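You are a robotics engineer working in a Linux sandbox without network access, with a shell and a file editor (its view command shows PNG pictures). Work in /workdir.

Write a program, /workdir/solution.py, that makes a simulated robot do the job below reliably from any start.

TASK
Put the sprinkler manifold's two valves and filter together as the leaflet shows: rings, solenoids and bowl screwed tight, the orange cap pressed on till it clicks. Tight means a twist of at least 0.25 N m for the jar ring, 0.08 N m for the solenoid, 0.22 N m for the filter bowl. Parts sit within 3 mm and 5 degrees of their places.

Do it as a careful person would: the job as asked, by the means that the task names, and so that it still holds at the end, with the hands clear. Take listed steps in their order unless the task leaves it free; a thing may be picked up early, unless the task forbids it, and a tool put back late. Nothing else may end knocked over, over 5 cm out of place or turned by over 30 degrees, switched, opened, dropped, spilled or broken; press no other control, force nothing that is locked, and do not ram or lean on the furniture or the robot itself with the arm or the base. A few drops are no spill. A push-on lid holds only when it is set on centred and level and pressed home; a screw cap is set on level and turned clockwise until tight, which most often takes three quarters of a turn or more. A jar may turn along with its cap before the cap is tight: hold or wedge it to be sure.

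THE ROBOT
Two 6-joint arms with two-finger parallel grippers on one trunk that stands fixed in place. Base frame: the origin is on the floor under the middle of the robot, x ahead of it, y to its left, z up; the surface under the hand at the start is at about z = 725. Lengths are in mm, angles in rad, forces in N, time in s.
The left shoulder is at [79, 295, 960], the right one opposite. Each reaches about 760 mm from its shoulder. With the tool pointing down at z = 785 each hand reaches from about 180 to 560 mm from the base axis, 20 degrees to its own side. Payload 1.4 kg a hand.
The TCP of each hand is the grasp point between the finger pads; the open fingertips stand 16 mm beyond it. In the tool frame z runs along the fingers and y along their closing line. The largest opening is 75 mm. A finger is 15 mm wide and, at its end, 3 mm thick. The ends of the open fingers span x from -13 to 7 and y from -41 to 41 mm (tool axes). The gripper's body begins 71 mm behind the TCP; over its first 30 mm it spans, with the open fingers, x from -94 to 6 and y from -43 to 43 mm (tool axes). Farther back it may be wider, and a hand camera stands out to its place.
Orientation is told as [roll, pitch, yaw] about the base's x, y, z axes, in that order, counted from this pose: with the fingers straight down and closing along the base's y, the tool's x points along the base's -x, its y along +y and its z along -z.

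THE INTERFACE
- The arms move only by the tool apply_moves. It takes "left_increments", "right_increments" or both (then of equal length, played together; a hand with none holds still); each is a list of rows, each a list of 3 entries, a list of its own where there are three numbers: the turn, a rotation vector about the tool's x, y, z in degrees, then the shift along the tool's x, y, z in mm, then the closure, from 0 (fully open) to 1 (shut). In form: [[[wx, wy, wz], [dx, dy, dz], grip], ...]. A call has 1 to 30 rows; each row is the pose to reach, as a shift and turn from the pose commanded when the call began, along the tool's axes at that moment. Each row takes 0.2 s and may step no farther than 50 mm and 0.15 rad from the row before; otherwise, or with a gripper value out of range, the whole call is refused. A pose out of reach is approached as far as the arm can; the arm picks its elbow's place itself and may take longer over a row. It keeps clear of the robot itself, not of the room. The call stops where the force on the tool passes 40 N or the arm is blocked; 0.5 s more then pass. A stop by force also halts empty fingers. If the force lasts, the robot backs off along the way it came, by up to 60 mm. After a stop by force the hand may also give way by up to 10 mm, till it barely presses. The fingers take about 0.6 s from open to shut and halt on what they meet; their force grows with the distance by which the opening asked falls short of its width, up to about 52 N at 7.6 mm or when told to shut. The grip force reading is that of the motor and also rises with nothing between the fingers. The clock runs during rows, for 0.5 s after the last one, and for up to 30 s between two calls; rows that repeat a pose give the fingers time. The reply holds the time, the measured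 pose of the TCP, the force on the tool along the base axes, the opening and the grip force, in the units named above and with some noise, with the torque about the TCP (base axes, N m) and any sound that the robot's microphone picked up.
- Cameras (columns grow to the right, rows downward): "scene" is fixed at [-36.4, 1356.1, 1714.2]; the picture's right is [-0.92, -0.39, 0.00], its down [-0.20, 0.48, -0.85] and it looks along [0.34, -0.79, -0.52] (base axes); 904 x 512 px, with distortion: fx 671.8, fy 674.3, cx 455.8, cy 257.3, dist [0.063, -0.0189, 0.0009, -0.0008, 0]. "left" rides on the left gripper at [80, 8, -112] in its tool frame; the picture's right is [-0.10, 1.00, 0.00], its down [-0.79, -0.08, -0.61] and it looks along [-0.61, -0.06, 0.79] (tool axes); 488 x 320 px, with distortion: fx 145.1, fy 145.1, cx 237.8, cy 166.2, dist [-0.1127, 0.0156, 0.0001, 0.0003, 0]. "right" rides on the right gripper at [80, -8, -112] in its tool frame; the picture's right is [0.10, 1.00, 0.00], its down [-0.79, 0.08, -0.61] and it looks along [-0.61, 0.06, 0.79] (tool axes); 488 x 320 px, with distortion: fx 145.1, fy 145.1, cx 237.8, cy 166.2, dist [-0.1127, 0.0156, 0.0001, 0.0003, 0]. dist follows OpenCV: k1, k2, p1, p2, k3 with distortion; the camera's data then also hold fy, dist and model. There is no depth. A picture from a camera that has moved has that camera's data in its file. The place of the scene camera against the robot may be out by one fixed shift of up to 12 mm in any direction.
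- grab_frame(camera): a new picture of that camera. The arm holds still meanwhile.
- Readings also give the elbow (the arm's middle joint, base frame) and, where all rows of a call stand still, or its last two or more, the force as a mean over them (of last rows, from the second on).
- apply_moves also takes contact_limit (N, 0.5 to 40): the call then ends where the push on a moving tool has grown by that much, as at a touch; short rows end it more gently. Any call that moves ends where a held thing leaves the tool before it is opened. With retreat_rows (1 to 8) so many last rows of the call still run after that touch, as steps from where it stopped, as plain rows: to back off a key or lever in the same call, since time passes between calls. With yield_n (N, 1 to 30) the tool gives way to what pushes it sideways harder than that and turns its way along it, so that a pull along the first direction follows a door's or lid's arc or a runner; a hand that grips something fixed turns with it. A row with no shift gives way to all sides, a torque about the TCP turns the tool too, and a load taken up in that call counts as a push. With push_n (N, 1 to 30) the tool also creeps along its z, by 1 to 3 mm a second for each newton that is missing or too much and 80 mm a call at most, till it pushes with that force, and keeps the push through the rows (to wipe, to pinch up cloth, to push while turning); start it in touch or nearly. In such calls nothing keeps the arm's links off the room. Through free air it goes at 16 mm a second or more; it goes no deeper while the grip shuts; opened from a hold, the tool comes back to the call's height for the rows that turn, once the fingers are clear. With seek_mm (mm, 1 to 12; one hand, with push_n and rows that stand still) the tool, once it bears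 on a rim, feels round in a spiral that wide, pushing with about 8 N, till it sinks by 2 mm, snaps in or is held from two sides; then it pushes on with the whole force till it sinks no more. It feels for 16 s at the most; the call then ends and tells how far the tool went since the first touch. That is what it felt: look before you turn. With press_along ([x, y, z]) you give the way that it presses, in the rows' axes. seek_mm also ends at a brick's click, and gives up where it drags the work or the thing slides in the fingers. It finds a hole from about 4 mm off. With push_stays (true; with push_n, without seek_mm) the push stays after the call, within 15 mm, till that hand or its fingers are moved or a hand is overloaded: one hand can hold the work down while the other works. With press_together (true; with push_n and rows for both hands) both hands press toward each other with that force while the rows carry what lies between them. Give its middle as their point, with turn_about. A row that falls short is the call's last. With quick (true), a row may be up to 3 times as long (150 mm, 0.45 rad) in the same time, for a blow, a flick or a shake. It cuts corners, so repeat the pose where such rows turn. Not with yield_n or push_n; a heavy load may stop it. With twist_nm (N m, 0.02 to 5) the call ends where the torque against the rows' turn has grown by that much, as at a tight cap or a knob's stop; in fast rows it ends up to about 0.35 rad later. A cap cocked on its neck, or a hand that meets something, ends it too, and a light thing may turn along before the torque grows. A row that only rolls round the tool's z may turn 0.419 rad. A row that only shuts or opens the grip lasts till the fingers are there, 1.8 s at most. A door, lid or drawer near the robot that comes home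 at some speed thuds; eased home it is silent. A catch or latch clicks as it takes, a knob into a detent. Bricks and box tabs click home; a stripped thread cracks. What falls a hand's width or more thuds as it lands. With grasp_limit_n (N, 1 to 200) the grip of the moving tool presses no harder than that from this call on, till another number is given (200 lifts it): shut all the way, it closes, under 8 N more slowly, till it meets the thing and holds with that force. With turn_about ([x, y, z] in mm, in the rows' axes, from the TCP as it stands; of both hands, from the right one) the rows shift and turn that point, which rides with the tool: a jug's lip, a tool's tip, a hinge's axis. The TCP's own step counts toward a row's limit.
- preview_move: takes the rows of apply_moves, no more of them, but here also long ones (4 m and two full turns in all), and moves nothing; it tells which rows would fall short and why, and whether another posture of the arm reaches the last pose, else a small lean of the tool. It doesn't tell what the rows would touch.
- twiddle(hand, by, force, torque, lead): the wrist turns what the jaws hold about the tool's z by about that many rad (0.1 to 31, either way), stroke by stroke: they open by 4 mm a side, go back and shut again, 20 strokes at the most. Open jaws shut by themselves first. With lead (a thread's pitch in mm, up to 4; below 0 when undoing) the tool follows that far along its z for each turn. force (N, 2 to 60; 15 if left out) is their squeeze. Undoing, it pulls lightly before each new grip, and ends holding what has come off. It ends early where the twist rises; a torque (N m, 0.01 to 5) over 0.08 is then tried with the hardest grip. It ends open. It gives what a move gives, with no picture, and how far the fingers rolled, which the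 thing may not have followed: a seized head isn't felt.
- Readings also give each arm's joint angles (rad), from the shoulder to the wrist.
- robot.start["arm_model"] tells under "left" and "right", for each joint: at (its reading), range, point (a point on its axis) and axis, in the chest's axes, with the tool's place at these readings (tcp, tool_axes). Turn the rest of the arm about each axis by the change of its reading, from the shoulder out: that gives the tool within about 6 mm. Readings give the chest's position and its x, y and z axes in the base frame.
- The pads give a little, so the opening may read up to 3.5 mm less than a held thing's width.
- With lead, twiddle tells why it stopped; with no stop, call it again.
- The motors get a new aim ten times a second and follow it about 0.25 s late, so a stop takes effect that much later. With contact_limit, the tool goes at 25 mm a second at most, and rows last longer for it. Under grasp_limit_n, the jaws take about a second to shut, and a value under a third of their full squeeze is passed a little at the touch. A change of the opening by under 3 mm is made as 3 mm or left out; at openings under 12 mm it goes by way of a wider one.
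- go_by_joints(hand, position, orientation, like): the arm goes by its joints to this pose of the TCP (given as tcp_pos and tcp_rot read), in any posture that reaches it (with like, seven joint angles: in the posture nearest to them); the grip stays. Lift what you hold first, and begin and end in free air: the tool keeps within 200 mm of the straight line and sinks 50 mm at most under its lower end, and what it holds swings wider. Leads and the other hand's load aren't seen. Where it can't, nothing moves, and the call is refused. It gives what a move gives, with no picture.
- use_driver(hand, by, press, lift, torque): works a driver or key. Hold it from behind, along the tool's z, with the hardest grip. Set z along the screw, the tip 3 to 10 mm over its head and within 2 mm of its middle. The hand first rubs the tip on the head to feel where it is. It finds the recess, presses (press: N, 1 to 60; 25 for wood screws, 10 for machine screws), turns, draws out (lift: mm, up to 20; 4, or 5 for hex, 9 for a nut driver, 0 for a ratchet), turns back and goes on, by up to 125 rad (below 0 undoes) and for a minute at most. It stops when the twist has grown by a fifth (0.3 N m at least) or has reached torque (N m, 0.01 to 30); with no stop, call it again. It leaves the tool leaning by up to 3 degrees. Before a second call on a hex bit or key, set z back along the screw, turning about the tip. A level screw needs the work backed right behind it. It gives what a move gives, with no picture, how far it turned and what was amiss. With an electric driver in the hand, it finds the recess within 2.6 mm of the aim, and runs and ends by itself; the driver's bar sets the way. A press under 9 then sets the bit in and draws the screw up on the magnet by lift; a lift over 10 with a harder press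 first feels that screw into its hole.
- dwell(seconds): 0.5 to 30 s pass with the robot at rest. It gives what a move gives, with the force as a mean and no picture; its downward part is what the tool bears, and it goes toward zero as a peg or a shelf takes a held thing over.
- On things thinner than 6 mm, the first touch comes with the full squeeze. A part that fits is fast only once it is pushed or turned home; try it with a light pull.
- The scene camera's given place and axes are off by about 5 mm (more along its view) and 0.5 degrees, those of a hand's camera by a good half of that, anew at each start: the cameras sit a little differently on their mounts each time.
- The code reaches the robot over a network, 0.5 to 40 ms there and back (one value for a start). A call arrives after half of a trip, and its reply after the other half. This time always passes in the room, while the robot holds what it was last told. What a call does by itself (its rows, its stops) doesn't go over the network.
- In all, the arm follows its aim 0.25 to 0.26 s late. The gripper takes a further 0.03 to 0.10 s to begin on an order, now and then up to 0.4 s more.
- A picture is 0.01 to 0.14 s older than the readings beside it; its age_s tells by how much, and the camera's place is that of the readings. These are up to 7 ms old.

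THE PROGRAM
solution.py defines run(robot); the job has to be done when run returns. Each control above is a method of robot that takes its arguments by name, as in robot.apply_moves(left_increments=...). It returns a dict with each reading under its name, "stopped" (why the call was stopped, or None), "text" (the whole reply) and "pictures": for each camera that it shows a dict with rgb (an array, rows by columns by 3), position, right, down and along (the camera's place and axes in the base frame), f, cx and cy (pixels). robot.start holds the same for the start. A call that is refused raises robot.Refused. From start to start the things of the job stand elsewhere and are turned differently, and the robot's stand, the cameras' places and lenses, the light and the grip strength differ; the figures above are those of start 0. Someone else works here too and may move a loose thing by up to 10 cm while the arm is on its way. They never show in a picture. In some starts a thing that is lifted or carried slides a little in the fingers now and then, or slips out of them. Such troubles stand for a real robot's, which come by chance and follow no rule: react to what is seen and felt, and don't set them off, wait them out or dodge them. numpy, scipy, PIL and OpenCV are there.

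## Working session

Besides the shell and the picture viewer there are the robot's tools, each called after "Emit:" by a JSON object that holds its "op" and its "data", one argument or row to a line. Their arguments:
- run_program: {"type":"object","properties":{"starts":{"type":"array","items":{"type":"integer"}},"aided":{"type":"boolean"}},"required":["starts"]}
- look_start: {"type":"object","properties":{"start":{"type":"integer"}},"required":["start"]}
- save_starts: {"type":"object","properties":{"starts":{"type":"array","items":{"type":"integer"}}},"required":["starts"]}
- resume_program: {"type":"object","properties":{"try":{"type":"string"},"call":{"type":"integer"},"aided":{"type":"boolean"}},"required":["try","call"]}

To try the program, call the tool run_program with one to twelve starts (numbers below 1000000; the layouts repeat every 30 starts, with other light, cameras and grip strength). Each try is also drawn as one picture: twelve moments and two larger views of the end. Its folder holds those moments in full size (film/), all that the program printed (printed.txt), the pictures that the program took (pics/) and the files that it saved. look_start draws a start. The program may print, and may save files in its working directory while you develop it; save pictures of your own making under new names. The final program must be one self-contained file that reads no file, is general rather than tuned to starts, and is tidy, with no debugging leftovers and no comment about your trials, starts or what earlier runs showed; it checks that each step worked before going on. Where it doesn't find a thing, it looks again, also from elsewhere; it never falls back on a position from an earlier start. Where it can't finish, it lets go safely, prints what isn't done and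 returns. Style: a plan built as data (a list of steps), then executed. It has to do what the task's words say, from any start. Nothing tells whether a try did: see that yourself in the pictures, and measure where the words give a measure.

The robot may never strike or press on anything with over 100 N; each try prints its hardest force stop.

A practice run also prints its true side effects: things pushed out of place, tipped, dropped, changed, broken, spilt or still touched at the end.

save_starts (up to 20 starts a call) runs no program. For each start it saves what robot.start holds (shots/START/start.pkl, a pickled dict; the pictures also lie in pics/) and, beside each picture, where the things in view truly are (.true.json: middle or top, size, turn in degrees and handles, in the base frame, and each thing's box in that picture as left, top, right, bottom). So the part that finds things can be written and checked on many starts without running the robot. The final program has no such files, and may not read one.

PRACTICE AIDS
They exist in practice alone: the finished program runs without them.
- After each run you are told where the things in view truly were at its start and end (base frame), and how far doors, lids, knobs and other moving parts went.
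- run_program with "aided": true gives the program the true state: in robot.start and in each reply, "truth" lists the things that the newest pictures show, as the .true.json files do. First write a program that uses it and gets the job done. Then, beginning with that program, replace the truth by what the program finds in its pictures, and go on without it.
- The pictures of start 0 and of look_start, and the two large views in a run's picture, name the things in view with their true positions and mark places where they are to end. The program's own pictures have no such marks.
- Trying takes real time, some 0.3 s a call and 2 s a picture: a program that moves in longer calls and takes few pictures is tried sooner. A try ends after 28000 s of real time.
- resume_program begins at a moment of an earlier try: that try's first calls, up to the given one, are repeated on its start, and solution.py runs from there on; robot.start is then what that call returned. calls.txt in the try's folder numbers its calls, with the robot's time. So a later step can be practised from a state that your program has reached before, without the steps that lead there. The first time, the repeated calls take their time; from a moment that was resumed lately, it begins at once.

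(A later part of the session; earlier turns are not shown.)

```bash
cd /workdir; cat src/j_fitting.py
```

```text
# ---------------------------------------------------------------- fitting

@dataclass(frozen=True)
class Narrow:
    """Where a part has to find its way: its lip goes over a post or into a bore."""
    rim: float              # the height of the post's or bore's rim above the board
    radius: float
    slant: float = 0        # the lip comes down with its near edge low over a post, its far edge into a bore
    lip: float = 0          # the height of the lip on the part
    hidden: bool = False    # it is a hole out of sight, in the bottom of a wider bore
    tight: float = 0        # so much of the way's end takes a firm push


@dataclass(frozen=True)
class Step:
    """Heights are those of the part's foot above the board."""
    kind: Kind
    port: str
    narrow: Narrow
    rest: float             # where it comes to rest
    guides: tuple = ()      # the kinds of parts that it is aimed at, if not the port itself
    fasten: object = None   # how it is then screwed or pressed on
    home: float = None      # and where that leaves it
    torque: float = None    # N m
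    pitch: float = None
    lean: float = 8 * DEG   # at most, as it rests
    play: float = 3.5       # and how far it may then be from its place

    def pose(self, bench, height):
        return bench.manifold @ shift(*PORTS[self.port], height)

    def top(self, bench):
        """The height of whatever stands on the port."""
        return max([self.narrow.rim] + [self.misfit(bench, part.pose)[2] + part.kind.length
                                        for part in bench.parts if part.port == self.port])

    def plan_leg(self, bench, part):
        rim, slant = self.narrow.rim, self.narrow.slant
        if self.kind.soft:
            return plan_leg(bench, part, self.pose(bench, rim + 3), slants=(slant / 2, slant))
        return plan_leg(bench, part, self.pose(bench, self.rest), sweep=3 if self.torque else 0,
                        slants=(0, slant)[:1 + bool(slant)], rise=self.top(bench) + 11 - self.rest)

    def misfit(self, bench, pose):
        """How far a part is off the port's axis, how it leans and how high it is."""
        local = inverse(self.pose(bench, 0)) @ pose
        middle = carry(local, self.kind.shape.middle) - self.kind.shape.middle
        return norm(middle[:2]), angle_between(local[:3, 2], Z), middle[2]

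    def is_placed(self, bench, part):
        offset, lean, height = self.misfit(bench, part.pose)
        return offset < self.play and lean < self.lean and height < self.rest + self.play

    def is_caught(self, height):
        """Whether a part so far down is in its thread or its tight fit, where a pull would lift the manifold."""
        return height < self.rest + (self.narrow.tight or -2.5)

    def is_done(self, bench, part):
        """A part that has been felt to be home is given the benefit of the pictures' doubt."""
        _, lean, height = self.misfit(bench, part.pose)
        upright = lean < (3.5 + 1.5 * part.corrections if self.narrow.tight else 5) * DEG
        down = self.fasten and height < self.home + 2 + part.tight + min(part.corrections, 1.5)
        return self.is_placed(bench, part) and (not self.fasten or upright and down and (part.tight or not self.torque))


def sight(bench, step, arms, doubtful=False):
    """Measure the held part against its guides in the same pictures, so the cameras' errors cancel."""
    views = [bench.look(arm) for arm in arms]
    parts = [p for p in bench.parts if p.port == step.port and p.kind in step.guides]
    guides = [p.body for p in parts] or placed(bench.manifold, [MOUTHS[step.port]])
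    others = [body for body in bench.all_but(*parts) if parts or norm(body[1][:3, 3] - guides[0][1][:3, 3]) > 1]
    others.append((arms[0].part.body[0], arms[0].pose @ arms[0].hold))
    centre = step.pose(bench, step.narrow.rim)[:3, 3]
    for view in views:
        doubt = spread(1e-4, (.9, .9, .2), along(unit(centre - view.eye))[:3, :3])
        motion = fit_bodies([view], guides, others, centre, doubt, (3,), above=centre[2] - 40)[0]
        note("guide", untwist(motion, centre)[3:])  #dbg
        view.pose, view.hands = inverse(motion) @ view.pose, placed(inverse(motion), view.hands)
    check_hold(bench, arms[0], views, doubtful or step.kind.soft)


class Insertion:
    """Sets a held part in its place as one does by hand: it comes down slanting and a little
    short, slides on till its low edge meets the wall, and straightens as it sinks."""

    def __init__(self, bench, step, arm, near):
        self.bench, self.step, self.arm, self.arms, self.near = bench, step, arm, [arm], near
        self.narrow, self.bias, self.station = step.narrow, np.zeros(6), None
        self.nudge = 0.     # forward; it is tried where the part does not go in as the pictures have it
        if step.kind.soft:
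            self.forward = unit(near[:3, 1] * [1, 1, 0]) * -np.sign(arm.hold[1, 3])
        else:
            self.forward = unit(np.cross(near[:3, 1], Z))
            self.forward *= np.sign(self.forward @ (near[:3, 3] - self.arm.shoulder[:3, 3]))
        self.across = np.cross(Z, self.forward)
        self.seat = step.rest + self.narrow.lip - self.narrow.rim
        self.above = step.top(bench) + 11 + self.narrow.lip - self.narrow.rim

    @property
    def point(self):
        return self.step.pose(self.bench, self.narrow.rim)[:3, 3]

    def tool(self, up, ahead=0., aside=0., slant=0., roll=0.):
        """The tool's pose with the lip's middle so far from the rim's."""
        level = self.step.pose(self.bench, self.narrow.rim - self.narrow.lip)
        lean = twist(np.r_[roll * self.forward - slant * self.across, np.zeros(3)], self.point + up * Z)
        tool = lean @ moved(tool_for(level, self.arm.hold, self.near), up * Z)
        return moved(tool, (ahead + self.nudge) * self.forward + aside * self.across)

    def play(self, *stations):
        """Run on through stations (the arguments of tool), in small steps from each to the next."""
        stations = np.array([np.r_[station, np.zeros(5)][:5] for station in (self.station, *stations)])
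        rows = [row for a, b in zip(stations, stations[1:])
                for row in np.linspace(a, b, int(norm((a - b) * [1, 1, 1, 50, 50]) / 2) + 2)[1:]]
        self.station = stations[-1]
        if not self.arm.through([twist(self.bias, self.point) @ self.tool(*row) for row in rows]):
            raise Trouble("the hand was stopped")

    def steer(self):
        """Make up for what the part has lagged sideways."""
        miss = carry((self.tool(*self.station) - self.arm.pose) @ self.arm.hold, self.narrow.lip * Z)[:2]
        if norm(miss) > 1:
            self.bias = self.bias + np.r_[0, 0, 0, np.clip(.6 * miss, -1.5, 1.5), 0]

    def home_in(self, station, across, height, tries=4):
        self.station = station
        self.bias = home_in(self.arm, self.tool(*station), self.point, 5 * Z, across, height, self.bias, tries)

    @property
    def lip(self):
        return carry(self.arm.pose @ self.arm.hold, self.narrow.lip * Z)

    @property
    def depth(self):
        """How far the lip is below the rim."""
        return self.point[2] - self.lip[2]

    def reachable(self, slant):
        """As much of a slant as the arm can reach."""
        slants = slant * np.linspace(1, 0, 5)
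        angles = self.arm.angles_for(np.array([(self.tool(-2, 3, 0, s), self.tool(self.above, 0, 0, s)) for s in slants]))
        return slants[np.minimum(slack(angles).min(1), .04).argmax()]

    def approach(self):
        """Bring the part over whatever stands on the port, and the other hand's camera beside it."""
        bench, step, slant = self.bench, self.step, self.reachable(max(self.narrow.slant, 0))
        bench.travel(self.arm, self.tool(self.above, slant=slant))
        self.arms += watch(bench, self.arm, step.pose(bench, step.top(bench))[:3, 3])
        sight(bench, step, self.arms)
        self.home_in((self.above - 4, 0, 0, slant), 1.2, 2, 3)

    def lower(self, goal, slant=0.):
        """Go down to a height, never far ahead of the part; where it catches, look and rock it."""
        for size in (1, 2, 0):
            before = -np.inf
            while before + 2 < self.depth < -goal - 1.5:
                before = self.depth
                self.play((max(goal - 2, -before - 9), 0, 0, slant))
                self.steer()
                state(self.bench, self.arm, self.step, "sink")  #dbg
            if self.depth > -goal - 1.5 or not size:
                return self.depth > -goal - 2
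            sight(self.bench, self.step, self.arms, size > 1)
            low, rock = max(goal - 2.5, -self.depth - 6), 2.5 * DEG * size
            self.play(*[(low, (1 + size) * np.cos(a), (1 + size) * np.sin(a), self.reachable(-rock * np.cos(a)), -rock * np.sin(a))
                        for a in np.arange(7) * 72 * DEG], (low, 0, 0, slant))
            state(self.bench, self.arm, self.step, "rocked")  #dbg

    def hover(self, ahead, aside, slant, doubtful=False):
        """Come to just above the rim, and aim."""
        up = 4 + self.narrow.radius * abs(slant)
        if self.depth < -up - 35 and not self.lower(up + 5, slant):
            raise Blocked(f"something is in the way of the {self.step.kind.name}")
        self.home_in((up + 1, ahead, aside, slant), 9, 9, 1)
        sight(self.bench, self.step, self.arms, doubtful)
        self.home_in((up, ahead, aside, slant), .5, 1.2)
        state(self.bench, self.arm, self.step, "entry")  #dbg

    def enter(self):
        """Get the lip past the rim; where it catches, circle a little."""
        _, ahead, aside, slant = self.station
        self.play(*[(-1.2, ahead, aside, slant), (-1.7, 2, aside, slant), (-3.2, 1)] * bool(slant), (-4.5,))
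        self.steer()
        state(self.bench, self.arm, self.step, "enter")  #dbg
        if self.depth < 2.2:
            self.play(*[(-3.5, 3 * np.cos(a) - 1.5 * bool(slant), 3 * np.sin(a)) for a in np.arange(8) * 72 * DEG], (-4.5,))
            state(self.bench, self.arm, self.step, "circled")  #dbg
        return self.depth > min(2, -self.seat - 1)

    def sink(self):
        """Go on down to the seat, and push a tight fit home."""
        loose = self.seat + self.narrow.tight
        if not self.lower(loose):
            return False
        self.play((loose - 1,))
        if self.narrow.tight:
            press(self.arm, self.point, (3, 6, 9, 12, 16, 20), 3 - self.seat - self.depth)
            state(self.bench, self.arm, self.step, "pushed")  #dbg
        return not self.narrow.tight or self.depth > -loose - 1

    def insert(self):
        tries = [(1, 0, 0), (1, 0, 0), (0, 0, 0), (1, 2.5, 0), (1, -2.5, 0), (1, 0, 1), (1, 0, -1)]
        for number, (slanted, self.nudge, aside) in enumerate(tries):
            slant = self.reachable(self.narrow.slant * slanted)
            short = np.clip(self.narrow.radius / 4, 1.2, 3) if slant else .4
            self.hover(-short, aside, slant, number > 0)
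            if self.enter() and self.sink():
                return
            self.arm.straight(moved(self.arm.aim, (max(self.depth, 0) + 10) * Z), 5)
        raise Blocked(f"the {self.step.kind.name} does not go in")

    def touch(self, up, place):
        """Set the lip down on a bottom of about this height with a light push; tell where it has got to."""
        self.play((up + 6, *self.station[1:3]), (up + 6, *place))
        self.home_in((up + 2.5, *place), .7, 9, 2)
        angles = self.arm.angles_for(twist(self.bias, self.point) @ self.tool(up - 2, *place))
        if not self.arm.follow([angles, angles + self.arm.give(angles, self.point, -5 * Z)], 2):
            raise Trouble("the hand was stopped")
        state(self.bench, self.arm, self.step, f"touch {place}")  #dbg
        return np.array([self.forward, self.across, Z]) @ (self.lip - self.point)

    def feel(self):
        """Find a hidden hole by touch: first feel how deep the bottom is beside it, then try
        the likeliest place that is left, again and again, till the part sinks deeper than that."""
        self.hover(0, 0, 0)
        places = np.stack(grid(np.arange(-5, 5.1, .5), np.arange(-3, 3.1, .5)), 1)
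        touches = [self.touch(0, (0, 3.2))]
        for _ in range(14):
            bottom = np.clip(max(touch[2] for touch in touches), -3, 2.5)
            odds = np.exp(-norm((places - (-.5, 0)) / (3, 1.8)) ** 2)
            for *place, up in touches:
                near = .9 * np.exp(-(norm(places - place) / 1.4) ** 4)
                odds *= near + .02 if up < bottom - 2.5 else 1 - near
            touches.append(self.touch(bottom, places[odds.argmax()]))
            if touches[-1][2] < min(bottom, 1) - 2.5:
                return
        raise Blocked(f"the {self.step.kind.name} does not go in")

    def hook(self):
        """A ring that is held by its wall is hooked over the post, drawn against it and levelled."""
        slant = self.reachable(self.narrow.slant)
        self.hover(-2, 0, slant)
        self.play((2, -2, 0, slant), (2, 2, 0, slant))
        for _ in range(2):
            sight(self.bench, self.step, self.arms)
            miss = (self.arm.pose @ self.arm.hold)[:3, 3] - self.point
            ahead, aside = miss @ self.forward, miss @ self.across
            state(self.bench, self.arm, self.step, "hooked")  #dbg
            if ahead > -.9 and abs(aside) < .6:
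                break
            self.play(self.station + (0, .9 * max(-ahead - .3, 0), -.9 * aside, 0, 0))
        self.play((-2, *self.station[1:3], min(slant, 4 * DEG)))
        state(self.bench, self.arm, self.step, "levelled")  #dbg


def press(arm, point, forces, travel=np.inf):
    """Push straight down on a point, harder and harder, till there is a snap or the hand has gone
    so far. The command runs ahead by what the joints give, so the hand keeps its place and its angle."""
    aim, start, bias = arm.aim, arm.pose, np.zeros(6)
    for force in forces:
        angles = arm.angles_for(twist(bias, point) @ aim)
        arm.follow([angles + arm.give(angles, point, -force * Z)], 3)
        drift = untwist(arm.pose @ inverse(start), point)
        note("press", force, drift[3:], sounds(arm))  #dbg
        if "snap" in arm.reply["text"] or -drift[5] > travel or arm.reply["stopped"]:
            break
        bias = bias - drift * [.5, .5, .5, .75, .75, 0]
    arm.follow([arm.angles_for(aim)], 6)


def snap_on(bench, step, part):
    """Press on the middle of a cap with the shut fingers' lower corner."""
    point, choices, obstacles = carry(part.pose, part.kind.length * Z), [], bench.obstacles()
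    for arm in bench.arms:
        offset = point - arm.shoulder[:3, 3]
        swing, tilt = grid(np.arange(-45, 46, 15) * DEG, np.arange(15, 71, 5) * DEG)
        tools = tool_pose(point, np.arctan2(offset[1], offset[0]) + swing, tilt) @ shift(*-CORNERS[0])
        angles = arm.angles_for(moved(tools, 8 * Z))
        costs = reach_cost(angles) + 2 * tilt + abs(swing) + 10 / np.clip(bench.room(arm, angles, obstacles, 0), .1, 7)
        costs = np.where(slack(angles) > .15, costs, np.inf)
        choices.append((costs.min(), arm, tools[costs.argmin()]))
    cost, arm, tool = min(choices, key=lambda choice: choice[0])
    if cost > 10:
        raise Trouble(f"no way to press on the {part.kind.name}")
    come_near(bench, arm, tool, 0)
    bench.look(arm)
    bias = home_in(arm, moved(tool, 4 * Z), point, 5 * Z, 1, 1.2)
    arm.straight(twist(bias, point) @ moved(tool, -1.5 * Z), 3)
    press(arm, point, range(5, 36, 5))
    withdraw(bench, arm)


def push_down(bench, step, part):
    """Push a ring down its post with the open fingertips, one on its high side and one on its low."""
    rim, width = step.pose(bench, step.narrow.rim)[:3, 3], 2 * step.narrow.radius + 4.5
    stance = Stance(bench, Grips(pinches(part.kind)), step.pose(bench, step.narrow.rim - 2.4), bench.obstacles(part))
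    stance.costs += 3 * abs(stance.rolled[:, :3, 0] @ unit(part.axis * [1, 1, 0]))
    _, leg = stance.best(1)
    if leg is None:
        raise Trouble(f"no way to press on the {part.kind.name}")
    above = max(part.middle[2] + part.kind.length / 2 + width / 2 * norm(part.axis[:2]) - rim[2], 0)
    arm, rotation, point = leg.arm, frame(leg.take[:3, :3]), rim + above * Z
    tool = moved(rotation, point - min(carry(rotation, CORNERS[:2]), key=lambda corner: corner[2]))
    come_near(bench, arm, moved(tool, 3 * Z), width)
    error = arm["opening"] - width
    if abs(error) > .7:
        arm.set_opening(width + 8)
        arm.set_opening(width - error)
    bench.look(arm)
    bias = home_in(arm, moved(tool, 8 * Z), rim, 5 * Z, 9, 9, tries=1)
    bench.look(arm)
    bias = home_in(arm, moved(tool, 3 * Z), rim, 5 * Z, .5, 1.2, bias)
    arm.straight(twist(bias, rim) @ moved(tool, -2 * Z), 2)
    press(arm, point, (1, 2, 3, 4, 5.5, 7, 9, 11, 14, 17, 20, 24, 28), above + 14)
    arm.straight(moved(tool, 4 * Z), 6)
    withdraw(bench, arm)


def straighten(bench, step, part):
    """Hold a part that leans in a tight bore near its top, push it home and set it upright."""
    stance = Stance(bench, Grips.of(part.kind), part.pose, bench.obstacles(part))
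    stance.costs += (part.kind.length - stance.grips.tools[:, 2, 3:]) / 15
    _, leg = stance.best(0)
    part.corrections += 1
    if leg is None:
        raise Trouble(f"no way to set the {part.kind.name} straight")
    arm, hold = leg.arm, grasp(bench, part, leg)
    press(arm, step.pose(bench, step.narrow.rim)[:3, 3], (3, 6, 9, 12), 5)
    tool = tool_for(step.pose(bench, step.misfit(bench, arm.pose @ hold)[2] - 1), hold, arm.pose)
    home_in(arm, tool, tool[:3, 3], np.zeros(3), .6, 9)
    part.pose = arm.pose @ hold
    note("straightened", np.array(step.misfit(bench, part.pose)) * [1, 57.3, 1])  #dbg
    loosen_grip(arm)
    withdraw(bench, arm)


def best_stroke(bench, part, pose):
    """The grip and the angle for the strokes that screw a part down to a pose."""
    stance, choices = Stance(bench, Grips.of(part.kind), pose, bench.obstacles(part)), []
    for costs, arm in zip(stance.costs, bench.arms):
        # A camera close behind a neighbour sees too little.
        eyes = (stance.rolled @ stance.grips.tools[:, None] @ arm.mount)[..., :3, 3]
        costs += (50 - gaps(bench.fixture(part), eyes, 0, 50)) / 5
    for sweep in (13, 11, 9, 7, 5, 3):
        cost, leg = stance.best(sweep)
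        choices.append((cost + 25 / sweep, leg, sweep * 10 * DEG))
    _, leg, span = min(choices, key=lambda choice: choice[0])
    if leg is None:
        raise Trouble(f"no way to turn the {part.kind.name}")
    return leg, span


def arc(tool, centre, start, end, step=.14):
    """Poses of the tool on its way clockwise round an upright axis."""
    angles = np.linspace(start, end, int(abs(end - start) / step) + 2)[1:]
    return twist(np.outer(-angles, np.eye(6)[2]), centre) @ tool


def gauge(bench, step, arm, part):
    """Look at a part on its thread: how high it is, and how far the last stroke has dragged the work."""
    height, expected = step.misfit(bench, part.pose)[2], inverse(arm.pose) @ part.pose
    bench.loosen(1)
    view, part.pose = bench.look(arm), step.pose(bench, height)
    dragged = (part.pose - arm.pose @ expected)[:3, 3] * (1 - Z)
    if not view.trusted or norm(dragged) > 7:
        raise Trouble(f"the {part.kind.name} is not seen where it was let go of")
    refit(bench, part, [view], spread(1 * DEG, (.8, .8, 1.5)))
    found(bench, part, None, [view], "screw")  #dbg
    offset, _, height = step.misfit(bench, part.pose)
    if offset > 3.5:
        raise Trouble(f"the {part.kind.name} is off its thread")
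    part.pose = step.pose(bench, height)
    return height, dragged


def stroke(arm, part, leg, tools, torque):
    """Grip, turn and let go; tell how far the hand turned and whether the twist stopped it."""
    arm.squeeze(part.kind.squeeze)
    if abs(arm["opening"] - 2 * leg.radius + 1.5) > 4:
        raise Trouble(f"the fingers missed the {part.kind.name}")
    start = arm.pose
    free = arm.through(tools, twist_nm=torque)
    stalled, turned = "torque" in (arm.reply["stopped"] or ""), -rotvec((arm.pose @ inverse(start))[:3, :3])[2]
    note("turn", turned / DEG, arm["opening"], arm["gripper_force"], "STALL" * stalled, [s for s in sounds(arm) if "torque" not in s])  #dbg
    if free:
        arm.through([arm.pose])
    arm.set_opening(open_width(leg.radius))
    return turned, stalled


def screw(bench, step, part):
    """Turn a part clockwise, stroke by stroke, till it is down and the twist stops the hand at once.
    The strokes begin so as to make up for the arm's lag, and end so as not to drag the board along."""
    leg, span = best_stroke(bench, part, step.pose(bench, step.home))
    arm, grip = leg.arm, inverse(leg.target) @ leg.take
    part.pose = step.pose(bench, step.misfit(bench, part.pose)[2])
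    note("stroke", arm.hand, span / DEG, angle_between(leg.take[:3, 2], -Z) / DEG)  #dbg
    come_near(bench, arm, part.pose @ grip, open_width(leg.radius))
    bench.look(arm)
    arm.straight(part.pose @ grip, 7)
    torque, stalls, idle, lag, lead = 1.1 * step.torque, 0, 0., np.zeros(3), np.zeros(3)
    for number in range(int(2 * np.pi * ((step.rest - step.home) / step.pitch + 5) / span)):
        height, dragged = gauge(bench, step, arm, part)
        idle += span * (height < step.home + 1.5)
        if height < step.home + 3:
            # Fingers that slip on a part that is down have turned it harder than was asked.
            part.tight = stalls >= 2 or idle > 2 * np.pi * (2.5 / step.pitch + 2)
        elif stalls >= 2:
            torque, stalls = 1.5 * torque, 0
        if part.tight or torque > 3 * step.torque:
            break
        tool, centre = part.pose @ grip, part.pose[:3, 3]
        if number:
            lag, lead = (lag + arm.lag(centre) * (1 - Z)) / 2, np.clip(lead - .7 * dragged, -5, 5)
        note("drag", dragged[:2], "lag", lag[:2], "lead", lead[:2], "h", height)  #dbg
        tools = arc(moved(tool, -1.5 * Z), centre, 0, span, .14 if height > step.home + 1.6 else .08)
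        turned, stalled = stroke(arm, part, leg, moved(tools, np.linspace(lag, lead, len(tools) + 1)[1:]), torque)
        stalls = stalls + 1 if stalled and turned < 15 * DEG else 0
        part.pose = step.pose(bench, max(height - step.pitch * turned / (2 * np.pi), step.home - 1))
        arm.through(moved(np.array([*arc(part.pose @ grip, centre, turned, 0), part.pose @ grip]), lag))
    withdraw(bench, arm)
```

```bash
cd /workdir; cat src/e_arm.py; cat src/k_job.py
```

```text
# ---------------------------------------------------------------- the arms

SIDES = {"left": 1, "right": -1}
FINGERS_DOWN = np.diag([-1., 1, -1])
# Each joint: where it sits on the link before, its axis and its angle at a reading of zero.
LINKS = [((0, 0, 0), Z, 0), ((20, 0, 0), Y, 0), ((0, 0, 264), Y, -np.pi / 2),
         ((245, 0, 60), Y, -np.pi / 2), ((0, 0, -74), X, 0), ((0, 0, 0), Z, 0)]
FLANGE = frame(FINGERS_DOWN, (-44, 0, -166.3))
MASSES = [(1, (0, 0, 132), 1.4), (2, (120, 0, 50), 1.), (3, (20, 0, -50), .45),
          (4, (0, 0, -30), .4), (5, (-5, 0, -80), .7)]
LOWEST = np.array([-2.5, -1.535, .55, -1.535, -1.535, -2.059])
HIGHEST = np.array([2.5, 2.059, 3.054, 1.535, 1.535, 2.059])
STIFFNESS = np.array([500, 350, 500, 25, 12, 30])      # N m/rad
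FULL_OPENING = 75
# A finger along the tool's z: (z, its edge toward -x, its thickness). Its other edge is at x = 6.5.
FINGER = np.array([(-58, -75, 22.6), (-48, -65, 22.6), (-32, -48.5, 15.1), (-12, -30, 6.5),
                   (2, -16.5, 3.9), (16, -6, 2)])
# The fingers' and the motor's outline as the hand's camera sees it: (x, y from the pad, z).
FINGER_OUTLINE = [[(-52.7, 2.5, -36.2), (-34.1, 1.2, -16.2), (-17.8, -.1, .8), (-5.3, -.4, 12.8)],
                  [(7, 1.8, 13.3), (6.9, 3.9, 1.8), (6.7, 6.5, -12.2), (6.5, 15.1, -32.2),
                   (6.5, 22.6, -50.2), (7.9, 22.6, -62.2)]]
MOTOR_OUTLINE = [(-43.4, 28.9, -97.2), (-39.9, 27.9, -132.2)]
FINGER_SHAPES = [Box((-75, 7), (0, 24 * s), (-60, 15), BLACK, slopes=[((-.72, 0, .69), 15.5), ((0, .95 * s, .3), 7)])
                 for s in (1, -1)]
PALM = [(Box((-94, 8), (-48, 48), (-90, -58), BLACK), frame()),
        (Lathe([(0, -270, BLACK), (31, -270), (31, -84), (0, -84)]), shift(-44)),
        (Box((0, 106), (-24, 24), (-160, -118), BLACK), frame())]

# Balls (x, y, z, radius) at the hand's corners, and the front top edge (x, z) of the trunk's crossbar from a shoulder.
HAND_CORNERS = np.array([(x, y, z, 29) for x, y, z in product((-86, -2), (-40, 40), (-76, -95))]
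                        + [(x, y, z, 0) for x, y, z in product((76, 100), (-18, 18), (-110, -134))]
                        + [(0, 39, 15, 11), (0, -39, 15, 11), (-44, 0, -166, 31)])
CROSSBAR = (102, -96)


def link_frames(angles, shoulder):
    """The frames of the six links and of the tool."""
    frames = [shoulder]
    for i, (place, axis, zero) in enumerate(LINKS):
        frames.append(frames[-1] @ frame(turn(axis, angles[..., i] + zero), place))
    return frames[1:] + [frames[-1] @ FLANGE]


def joint_angles(tool, shoulder):
    """The angles that put the tool at a pose; NaN out of reach."""
    wrist = inverse(shoulder) @ tool @ inverse(FLANGE)
    x, y, z = np.moveaxis(wrist[..., :3, 3], -1, 0)
    swing = np.arctan2(y, x)
    rest = turn(Z, -swing) @ wrist[..., :3, :3]
    pitch = np.arctan2(rest[..., 0, 2], rest[..., 2, 2])
    out, up = np.hypot(x, y) - 20 + 74 * np.sin(pitch), z + 74 * np.cos(pitch)
    upper, lower = 264, np.hypot(245, 60)
    cosine = (out ** 2 + up ** 2 - upper ** 2 - lower ** 2) / (2 * upper * lower)
    bend = np.where(abs(cosine) < 1, np.arccos(np.clip(cosine, -1, 1)), np.nan)
    lift = np.arctan2(out, up) - np.arctan2(lower * np.sin(bend), upper + lower * cosine)
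    elbow = bend + np.arctan2(60, 245)
    return np.stack([swing, lift, elbow, (pitch - lift - elbow + 2 * np.pi) % (2 * np.pi) - np.pi,
                     np.arcsin(np.clip(-rest[..., 1, 2], -1, 1)),
                     np.arctan2(rest[..., 1, 0], rest[..., 1, 1])], -1)


def gravity_torques(angles):
    frames = link_frames(np.nan_to_num(angles), frame())
    torques = np.zeros(np.shape(angles))
    for link, place, mass in MASSES:
        centre = (frames[link] @ np.r_[place, 1])[..., :3]
        for j in range(1, link + 1):
            lever, axis = centre - frames[j][..., :3, 3], frames[j][..., :3, :3] @ LINKS[j][1]
            torques[..., j] += 9.81e-3 * mass * (lever[..., 0] * axis[..., 1] - lever[..., 1] * axis[..., 0])
    return torques


def slack(angles):
    """The least distance of the joints from their limits and, at 200 mm to the rad, of the hand
    from the trunk; -1 out of reach."""
    beyond = carry(link_frames(angles, frame())[-1], HAND_CORNERS[:, :3])[..., ::2] - CROSSBAR
    room = norm(np.maximum(beyond, 0)) + np.minimum(beyond.max(-1), 0) - HAND_CORNERS[:, 3]
    return np.nan_to_num(np.concatenate([angles - LOWEST, HIGHEST - angles, room / 200], -1).min(-1), nan=-1)


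def tool_pose(place, heading=0., tilt=0.):
    """The fingers point down, then are tilted up toward the heading."""
    return frame(turn(Z, heading) @ turn(Y, -np.asarray(tilt)) @ FINGERS_DOWN, place)


def finger_balls(opening):
    """Balls (x, y, z, radius) that stand for the two fingers."""
    balls = []
    for z in (14.8, 10, 4, -3, -11, -20, -30, -41, -52):
        edge, thick = (np.interp(z, FINGER[:, 0], FINGER[:, i]) for i in (1, 2))
        radius = min(thick / 2, 4)
        count = int((6.5 - edge) / (radius + 5)) + 2
        for x, y in product(np.linspace(edge + radius, 6.5 - radius, count), {radius, thick - radius}):
            balls += [(x, s * (opening / 2 + y), z, radius) for s in (1, -1)]
    return np.array(balls)


def hand_balls(opening):
    """Balls for the fingers, the palm, the motor, the camera and its bracket."""
    palm = np.stack(grid(np.linspace(-86, -2, 7), np.linspace(-40, 40, 6), (-76, -95), [9]), 1)
    motor = np.stack(grid([-44], [0], (-115, -140, -166), [36]), 1)
    camera = np.stack(grid((76, 88, 100), (-18, -6, 6, 18), (-110, -122, -134), [6]), 1)
    bracket = np.stack(grid((0, 20, 40, 60), [0], [-135], [17]), 1)
    return np.vstack([finger_balls(opening), palm, motor, camera, bracket])


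class Calibration:
    """Where a hand's camera truly is, given the joints' readings: a Kalman filter over the errors
    of the shoulder's place, of the joints' zeros, their sag and their play, and of the camera's seat."""
    BASE, ZERO, SAG, PLAY, SEAT = (slice(i, i + 6) for i in range(0, 30, 6))

    def __init__(self, shoulder, mount):
        self.shoulder, self.mount = shoulder, mount
        self.sigma = np.r_[[.8 * DEG] * 3, 18, 18, 5, [1.7 * DEG] * 6, np.array([.01, .3, .3, .6, .6, .6]) * DEG,
                           np.array([.07, .08, .1, .2, .2, .15]) * DEG, [.4 * DEG] * 3, 2, 2, 3.5]
        self.state, self.covariance = np.zeros(30), np.diag(self.sigma ** 2)

    def ends(self, state):
        return self.shoulder @ twist(state[..., self.BASE]), twist(state[..., self.SEAT]) @ self.mount

    def bent(self, angles, state):
        angles = angles + state[..., self.ZERO] + state[..., self.PLAY]
        return angles + state[..., self.SAG] * gravity_torques(angles)

    def camera(self, angles, state=None):
        state = self.state if state is None else state
        shoulder, seat = self.ends(state)
        return link_frames(self.bent(angles, state), shoulder)[-1] @ seat

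    def angles(self, camera):
        """The readings at which the camera is at a pose."""
        shoulder, seat = self.ends(self.state)
        true = joint_angles(camera @ inverse(seat), shoulder)
        return true - self.state[self.ZERO] - self.state[self.PLAY] - self.state[self.SAG] * gravity_torques(true)

    def travel(self, change):
        """What was known of the joints' play fades as they move."""
        kept = np.ones(30)
        kept[self.PLAY] = np.exp(-abs(change) / .05 - norm(change) / .5)
        self.state *= kept
        self.covariance = self.covariance * np.outer(kept, kept) + np.diag((1 - kept ** 2) * self.sigma ** 2)

    def loosen(self, play):
        """The board may have slid on the table."""
        self.covariance[self.BASE, self.BASE] += spread((0, 0, play / 600), (play, play, 0))

    def slopes(self, angles):
        """How the camera twists about its own place with each error."""
        here, steps = self.camera(angles), self.sigma * 1e-3
        there = self.camera(angles, self.state + np.diag(steps))
        return np.c_[rotvec(there[:, :3, :3] @ here[:3, :3].T), there[:, :3, 3] - here[:3, 3]].T / steps

    def doubt(self, angles):
        slopes = self.slopes(angles)
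        return slopes @ self.covariance @ slopes.T

    def learn(self, angles, camera, noise):
        before = self.state
        for _ in range(3):
            here, slopes = self.camera(angles), self.slopes(angles)
            gain = self.covariance @ slopes.T @ np.linalg.inv(slopes @ self.covariance @ slopes.T + noise)
            miss = untwist(camera @ inverse(here), here[:3, 3]) + slopes @ (self.state - before)
            self.state = before + gain @ miss
        covariance = self.covariance - gain @ slopes @ self.covariance
        self.covariance = (covariance + covariance.T) / 2


class Arm:
    """One arm, moved in true poses of its tool."""

    def __init__(self, robot, hand):
        self.robot, self.hand, self.side = robot, hand, SIDES[hand]
        self.shoulder = shift(*np.add(robot.start["chest position"], (60, 300 * self.side, 0)))
        self.reply = robot.start
        self.command = self.reading
        self.readings = joint_angles(self.reading, self.shoulder)
        self.mount = inverse(self.reading) @ View(robot.start["pictures"][hand]).pose
        self.calibration = Calibration(self.shoulder, self.mount)
        self.closure, self.adrift = 0., True
        self.part = self.width = None   # what is held, and the opening with which
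        self.hold = None                # the held part's pose in the tool's frame
        self.holds = []                 # the same as it was gripped and as it was last seen to have slid
        self.mishaps = []               # joint readings at which the present step has gone wrong

    def __getitem__(self, name):
        return self.reply[f"{self.hand}_{name}"]

    @property
    def reading(self):
        return frame(Rotation.from_euler("xyz", self["tcp_rot"]).as_matrix() @ FINGERS_DOWN, self["tcp_pos"])

    @property
    def pose(self):
        return self.tool_at(self.readings)

    @property
    def aim(self):
        return self.tool_at(joint_angles(self.command, self.shoulder))

    def tool_at(self, angles):
        return self.calibration.camera(angles) @ inverse(self.mount)

    def angles_for(self, tool):
        return self.calibration.angles(tool @ self.mount)

    def dislike(self, angles):
        """A cost for coming back to where things have gone wrong."""
        return sum(2 * np.exp(-(norm(np.nan_to_num(angles) - mishap) / .4) ** 2) for mishap in self.mishaps)

    def bodies(self, tool):
        half = self["opening"] / 2
        return placed(tool, PALM + [(shape, shift(y=s * half)) for shape, s in zip(FINGER_SHAPES, (1, -1))])

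    def link_balls(self, angles):
        """Centres of balls of about 40 mm radius along the arm, from the elbow to the wrist."""
        frames = link_frames(angles, self.shoulder)
        return np.concatenate([carry(frames[2], [(x, 0, 55) for x in range(0, 250, 49)]),
                               carry(frames[3], [(20, 0, -40), (40, 0, -74)])], -2)

    def take_in(self, reply):
        self.reply = reply
        angles = joint_angles(self.reading, self.shoulder)
        self.calibration.travel(angles - self.readings)
        self.readings = angles

    def go_by_joints(self, command):
        """The only move that sets the commanded pose outright."""
        orientation = Rotation.from_matrix(command[:3, :3] @ FINGERS_DOWN).as_euler("xyz")
        self.take_in(self.robot.go_by_joints(hand=self.hand, position=command[:3, 3].tolist(),
                                             orientation=orientation.tolist()))
        self.command, self.adrift = command, False

    def play(self, commands, **options):
        """Run through poses as the robot reads them; tell whether the arm got to the end."""
        for first in range(0, len(commands), 30):
            steps = inverse(self.command) @ commands[first:first + 30]
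            rows = [[(rotvec(s[:3, :3]) / DEG).tolist(), s[:3, 3].tolist(), self.closure] for s in steps]
            self.take_in(self.robot.apply_moves(**{self.hand + "_increments": rows}, **options))
            stopped = self.reply["stopped"] or ""
            if "out of reach" in self.reply["text"] and not stopped:
                stopped, self.adrift = "out of reach", True
            stopped and "torque" not in stopped and note("stopped", self.hand, stopped[:90])  #dbg
            self.command = self.reading if stopped else commands[first + len(steps) - 1]
            if self.part and (self["opening"] < self.width / 3 or "left the tool" in stopped):
                part, self.part = self.part, None
                part.pose = self.pose @ self.hold
                raise Slipped(f"the {part.kind.name} slipped out of the fingers")
            if stopped:
                return False
        return True

    def check_reach(self, path):
        if np.isnan(path).any() or slack(path).min() < min(slack(self.readings), 0) - .03:
            raise Trouble("a move is out of reach")

    def follow(self, path, pace=30, **options):
        """Run along a list of joint readings, at most pace mm a row, starting and ending gently."""
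        pace = np.repeat(np.broadcast_to(pace, len(path)), 12)
        self.check_reach(np.asarray(path))
        path = np.vstack([joint_angles(self.command, self.shoulder), path])
        share = np.linspace(0, len(path) - 1, len(pace) + 1)
        path = np.stack([np.interp(share, np.arange(len(path)), a) for a in path.T], 1)
        poses = link_frames(path, self.shoulder)[-1]
        turns = norm(rotvec(poses[1:, :3, :3] @ np.swapaxes(poses[:-1, :3, :3], 1, 2)))
        rows = np.r_[0, np.cumsum(np.maximum(norm(np.diff(poses[:, :3, 3], axis=0)) / pace, turns / .11) + 1e-6)]
        speeds = np.ones(int(rows[-1]) + 2)
        speeds[[0, -1]] = .5
        marks = np.cumsum(speeds) / speeds.sum() * rows[-1]
        angles = np.stack([np.interp(marks, rows, a) for a in path.T], 1)
        return self.play(link_frames(angles, self.shoulder)[-1], **options)

    def through(self, tools, **options):
        """Run through true poses, one a row unless they are far apart."""
        angles = self.angles_for(np.asarray(tools))
        self.check_reach(angles)
        commands = [self.command]
        for command in link_frames(angles, self.shoulder)[-1]:
            step = untwist(command @ inverse(commands[-1]), commands[-1][:3, 3])
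            commands.extend(between(commands[-1], command, int(max(norm(step[:3]) / .145, norm(step[3:]) / 40)) + 1))
        return self.play(np.array(commands[1:]), **options)

    def straight(self, tool, pace=10, **options):
        start = self.aim
        count = int(norm(tool[:3, 3] - start[:3, 3]) / 10) + 2
        return self.follow(self.angles_for(between(start, tool, count)), pace, **options)

    def give(self, angles, point, force):
        """How far the soft joints give when the hand pushes on a point with a force."""
        frames = link_frames(angles, self.shoulder)
        torques = [f[:3, :3] @ link[1] @ np.cross(point - f[:3, 3], force) for f, link in zip(frames, LINKS)]
        return np.array(torques) / 1000 / STIFFNESS

    def set_opening(self, opening):
        self.closure = float(np.clip(1 - opening / FULL_OPENING, 0, 1))
        self.play(np.array([self.command]))

    def squeeze(self, force, down_to=0):
        self.closure = 1 - down_to / FULL_OPENING
        self.play(np.array([self.command] * 2), grasp_limit_n=force)

    def lag(self, point):
        """How far a point that rides with the hand is behind where it was sent."""
        return carry(self.aim @ inverse(self.pose), point) - point

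    def find_fingers(self, views):
        """Measure the camera's place on the hand by the outline of the open fingers."""
        lines = [np.add(line, (0, FULL_OPENING / 2, 0)) for line in FINGER_OUTLINE] + [np.array(MOTOR_OUTLINE)]
        share = np.linspace(.12, .88, 7)[:, None]
        sides = [(a * [1, s, 1], b * [1, s, 1])[::s] for line in lines for a, b in zip(line, line[1:]) for s in (1, -1)]
        points = np.vstack([a + share * (b - a) for a, b in sides])
        directions = np.repeat([unit(b - a) for a, b in sides], len(share), 0)
        colours = np.repeat([[(28, 28, 28)], [(110, 110, 100)]], len(points), 1).astype(float)
        motion = frame()
        for reach in (8, 5, 3):
            found = [Edges(v, carry(v.pose @ inverse(self.mount) @ motion, points),
                           directions @ (v.pose @ inverse(self.mount))[:3, :3].T,
                           np.full(len(points), 3.), reach, colours) for v in views]
            slopes = np.vstack([e.slopes(e.view.eye) @ np.kron(np.eye(2), e.view.pose[:3, :3]) for e in found])
            in_camera = inverse(self.mount) @ motion @ self.mount
            x = fit_edges(found, slopes, untwist(inverse(in_camera), np.zeros(3)),
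                          spread(.3 * DEG, 2.5) / len(views), reach)[0]
            motion = self.mount @ twist(x) @ in_camera @ inverse(self.mount)
        note("fingers", self.hand, untwist(motion, np.zeros(3)) * ([57] * 3 + [1] * 3))  #dbg
        self.mount = inverse(motion) @ self.mount
# ---------------------------------------------------------------- the job

def valve_steps(port):
    return [Step(DIAPHRAGM, port, Narrow(50, 21, -4 * DEG, 8), 35.3),
            Step(SPRING, port, Narrow(61.3, 5, 10 * DEG), 55, (DIAPHRAGM,)),
            Step(BONNET, port, Narrow(50, 21, -4 * DEG), 46.3),
            Step(RING, port, Narrow(74.6, 16.5, 5 * DEG, 15), 48, (BONNET,), screw, 39.5, .25, 3),
            Step(PLUNGER, port, Narrow(81.5, 4, hidden=True), 77.2, (BONNET,)),
            Step(SOLENOID, port, Narrow(107.2, 4), 88.3, (BONNET, PLUNGER), screw, 83.5, .08, 1.5)]


PLAN = [step for pair in zip(valve_steps("middle valve"), valve_steps("right valve")) for step in pair] + [
    Step(GASKET, "filter", Narrow(50, 20, 12 * DEG), 49, (), push_down, 36.8, lean=16 * DEG),
    Step(SCREEN, "filter", Narrow(50, 13, -5 * DEG, tight=3.5), 42, (), straighten, 42, lean=10 * DEG, play=5.5),
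    Step(BOWL, "filter", Narrow(50, 20, 2.5 * DEG), 48.7, (), screw, 39.5, .22, 3),
    Step(CAP, "filter", Narrow(130.5, 7.5, 8 * DEG), 127, (BOWL,), snap_on, 119.5)]


def examine(bench, step, part):
    """Measure a part in its pictures; tell whether it is there."""
    finder = Finder(bench, part.kind, [Evidence(view, bench, (part,)) for view in part.views], (part,))
    finds = finder.around(part.pose)
    near = part.kind is step.kind and step.misfit(bench, part.pose)[0] < 30
    for height in np.arange(step.home or step.rest, step.rest + 4, 3) if near else ():
        find = finder.judge(step.pose(bench, height), spread(2.5 * DEG, (.8, .8, 1.5)))
        if find.quality > -.2:
            # In its place a part shows little of its colours, so its outline has to speak for it.
            find.quality = max(find.quality, find.share - (.25 if part.seated else .38))
        finds.append(find)
    best = max(finds, key=lambda find: find.worth)
    found(bench, part, best, part.views, "examine", finds, step)  #dbg
    if part.handled and not near:
        best = replace(best, quality=best.quality + .1, share=best.share + .04)
    if best.likely:
        part.pose = best.pose
    return best.likely


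def locate(bench, step):
    """The part for a step, seen from close by. If it isn't where it was, it is sought near there
    and then all over the bench."""
    refuted, surveys = [], 0
    while len(refuted) < 12:
        loose = [part for part in bench.parts if part.kind is step.kind and not part.port]
        if bench.missing(step.kind) and surveys < (1 if loose else 4):
            search_bench(bench, refuted if surveys % 2 else ())
            bench.goodwill = min(bench.goodwill + .04 * bool(bench.missing(step.kind)), .12)
            surveys += 1
            continue
        if not loose:
            break
        part = min(loose, key=lambda part: min(step.misfit(bench, part.pose)[0], 35))
        if part.views and examine(bench, step, part) and step.is_placed(bench, part):
            return part
        part.views = bench.look_closely(part.middle)
        if examine(bench, step, part):
            return part
        bench.parts.remove(part)
        refuted.append(part)
        bench.goodwill = min(bench.goodwill + .04, .12)
        if len(refuted) % 3:
            take_stock(bench, part.views, [step.kind], refuted)
    raise Missing(f"the {step.kind.name} is not to be found")


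def put_in(bench, step, leg):
    """Set the held part in its place and let go of it; it keeps pictures of the result."""
    arm, part, insertion = leg.arm, leg.arm.part, Insertion(bench, step, leg.arm, leg.put)
    insertion.approach()
    if part.kind.soft:
        insertion.hook()
    elif step.narrow.hidden:
        insertion.feel()
    else:
        insertion.insert()
    if step.fasten is screw:
        for watcher in insertion.arms[1:]:
            bench.park(watcher)
        arm.through(arc(arm.aim, insertion.point, 0, 30 * DEG))
    elif step.fasten is snap_on:
        press(arm, insertion.point, range(5, 31, 5))
    let_go(arm)
    part.seated = True
    bench.loosen(.4)
    withdraw(bench, arm)
    part.views = [bench.look(each) for each in (insertion.arms[:1] if step.fasten is screw else insertion.arms)]


def bring(bench, step, part):
    """Carry a part to its place, or as far toward it as one grip allows."""
    leg = step.plan_leg(bench, part)
    if leg is None:
        return dislodge(bench, step, part)
    origin = part.pose
    take(bench, part, leg)
    try:
        put_in(bench, step, leg) if leg.last else set_down(bench, leg)
    except Trouble as trouble:
        note("put back", trouble)  #dbg
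        leg.arm.mishaps.append(leg.arm.readings)
        if leg.arm.part:
            put_back(bench, leg, origin)
        raise trouble


def dislodge(bench, step, part):
    """Do something about a part that cannot be taken as it lies."""
    if part.kind.soft and norm(part.middle - carry(bench.board, GASKET_STAND)) < 15:
        return unseat(bench, part)
    if part.kind.soft and step.misfit(bench, part.pose)[0] < 8:
        return push_down(bench, step, part)
    bench.parts.sort(key=lambda other: other is part)
    choices = [(part, Grips(end_grips(part.kind)))] if part.kind.length < 35 else []
    for thing, grips in chain(choices, ((other, Grips.of(other.kind)) for other in in_the_way(bench, part))):
        if thing is not part:
            thing.views = bench.look_closely(thing.middle)
        leg = (thing is part or examine(bench, step, thing)) and plan_aside(bench, thing, grips)
        if leg:
            take(bench, thing, leg)
            return set_down(bench, leg)
    raise Missed(f"no way to take the {part.kind.name}")


def free_hands(bench):
    """Put down what is still held, open the fingers and draw the hands back from whatever they are at."""
    for arm in bench.arms:
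        with suppress(Trouble):
            if arm.part:
                pose = arm.pose @ arm.hold
                floor = bench.on_top(carry(pose, part_balls(arm.part.kind)[:, :3]))[:, 2].max()
                arm.straight(moved(arm.aim, (lowered(arm.part.kind, pose, floor) - pose)[:3, 3]), 8, contact_limit=12)
        with suppress(Trouble):
            if arm.part:
                let_go(arm)
            elif arm.closure > 1 - (arm["opening"] - 2) / FULL_OPENING:
                arm.set_opening(open_width(arm["opening"] / 2 + 1))
            if bench.room(arm, arm.readings[None], bench.obstacles())[0] < 8 or arm.reply["stopped"]:
                withdraw(bench, arm)


def carry_out(bench, step):
    """Look at the part and make the next move with it, again and again, till the step is seen to be done."""
    idle, misses, lowest, last, bench.goodwill = 0, 0, np.inf, None, 0.
    for number in range(20):
        part = None
        try:
            part = locate(bench, step)
            height = step.misfit(bench, part.pose)[2]
            note("STEP", part.kind.name, step.port, np.array(step.misfit(bench, part.pose)) * [1, 57.3, 1], idle)  #dbg
            if step.is_done(bench, part):
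                part.pose, part.port, part.views = step.pose(bench, step.home or step.rest), step.port, []
                for arm in bench.arms:
                    arm.mishaps = arm.mishaps if not number else []
                return
            idle, lowest = (idle + 1, lowest) if height > lowest - 1 else (0, height)
            if step.fasten and step.is_placed(bench, part) and (idle < 2 or step.is_caught(height)):
                part.views = []
                step.fasten(bench, step, part)
            else:
                idle, lowest = 0, np.inf
                bring(bench, step, part)
        except Missing:
            raise
        except Exception as trouble:
            print(f"{step.kind.name}, {step.port}: {trouble}")
            troubled(bench, step, trouble)  #dbg
            last = trouble
            recover(bench, trouble, part)
            if isinstance(trouble, Blocked):
                raise
            misses += isinstance(trouble, Missed) and step.misfit(bench, part.pose)[0] > 30
            if misses > 2:
                # It may have been something else that was taken for the part.
                misses = 0
                bench.parts.remove(part)
    raise Trouble(last or f"the {step.kind.name} does not stay in its place")


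def recover(bench, trouble, part):
    """After a mishap, anything may have been moved."""
    bench.loosen(1.5)
    if isinstance(trouble, Slipped) and part:
        part.pose = frame(EYE, bench.on_top(part.middle[None])[0])
    for each in bench.parts:
        each.views = []
    for arm in bench.arms:
        arm.mishaps.append(arm.readings)
    free_hands(bench)


def reopen(bench, step):
    """Where a part does not go in, the step before it at that port is checked again."""
    earlier = [other for other in PLAN[:PLAN.index(step)] if other.port == step.port][-1:]
    for part in bench.parts:
        if earlier and part.port == step.port and part.kind is earlier[0].kind:
            part.port, part.corrections = None, 0
    return earlier


def run(robot):
    bench, steps, setbacks = Bench(robot), list(PLAN), 0
    try:
        search_bench(bench)
        while steps:
            try:
                carry_out(bench, steps[0])
                steps.pop(0)
            except Blocked:
                setbacks += 1
                if setbacks > 12:
                    raise
                steps[:0] = reopen(bench, steps[0])
    except Exception as trouble:
        print(f"Given up: {trouble}. Not done:", "; ".join(f"{step.kind.name} ({step.port})" for step in steps))
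    free_hands(bench)
    for arm in bench.arms:
        with suppress(Trouble):
            bench.park(arm)
    if not steps:
        print("The valves and the filter are put together.")
```

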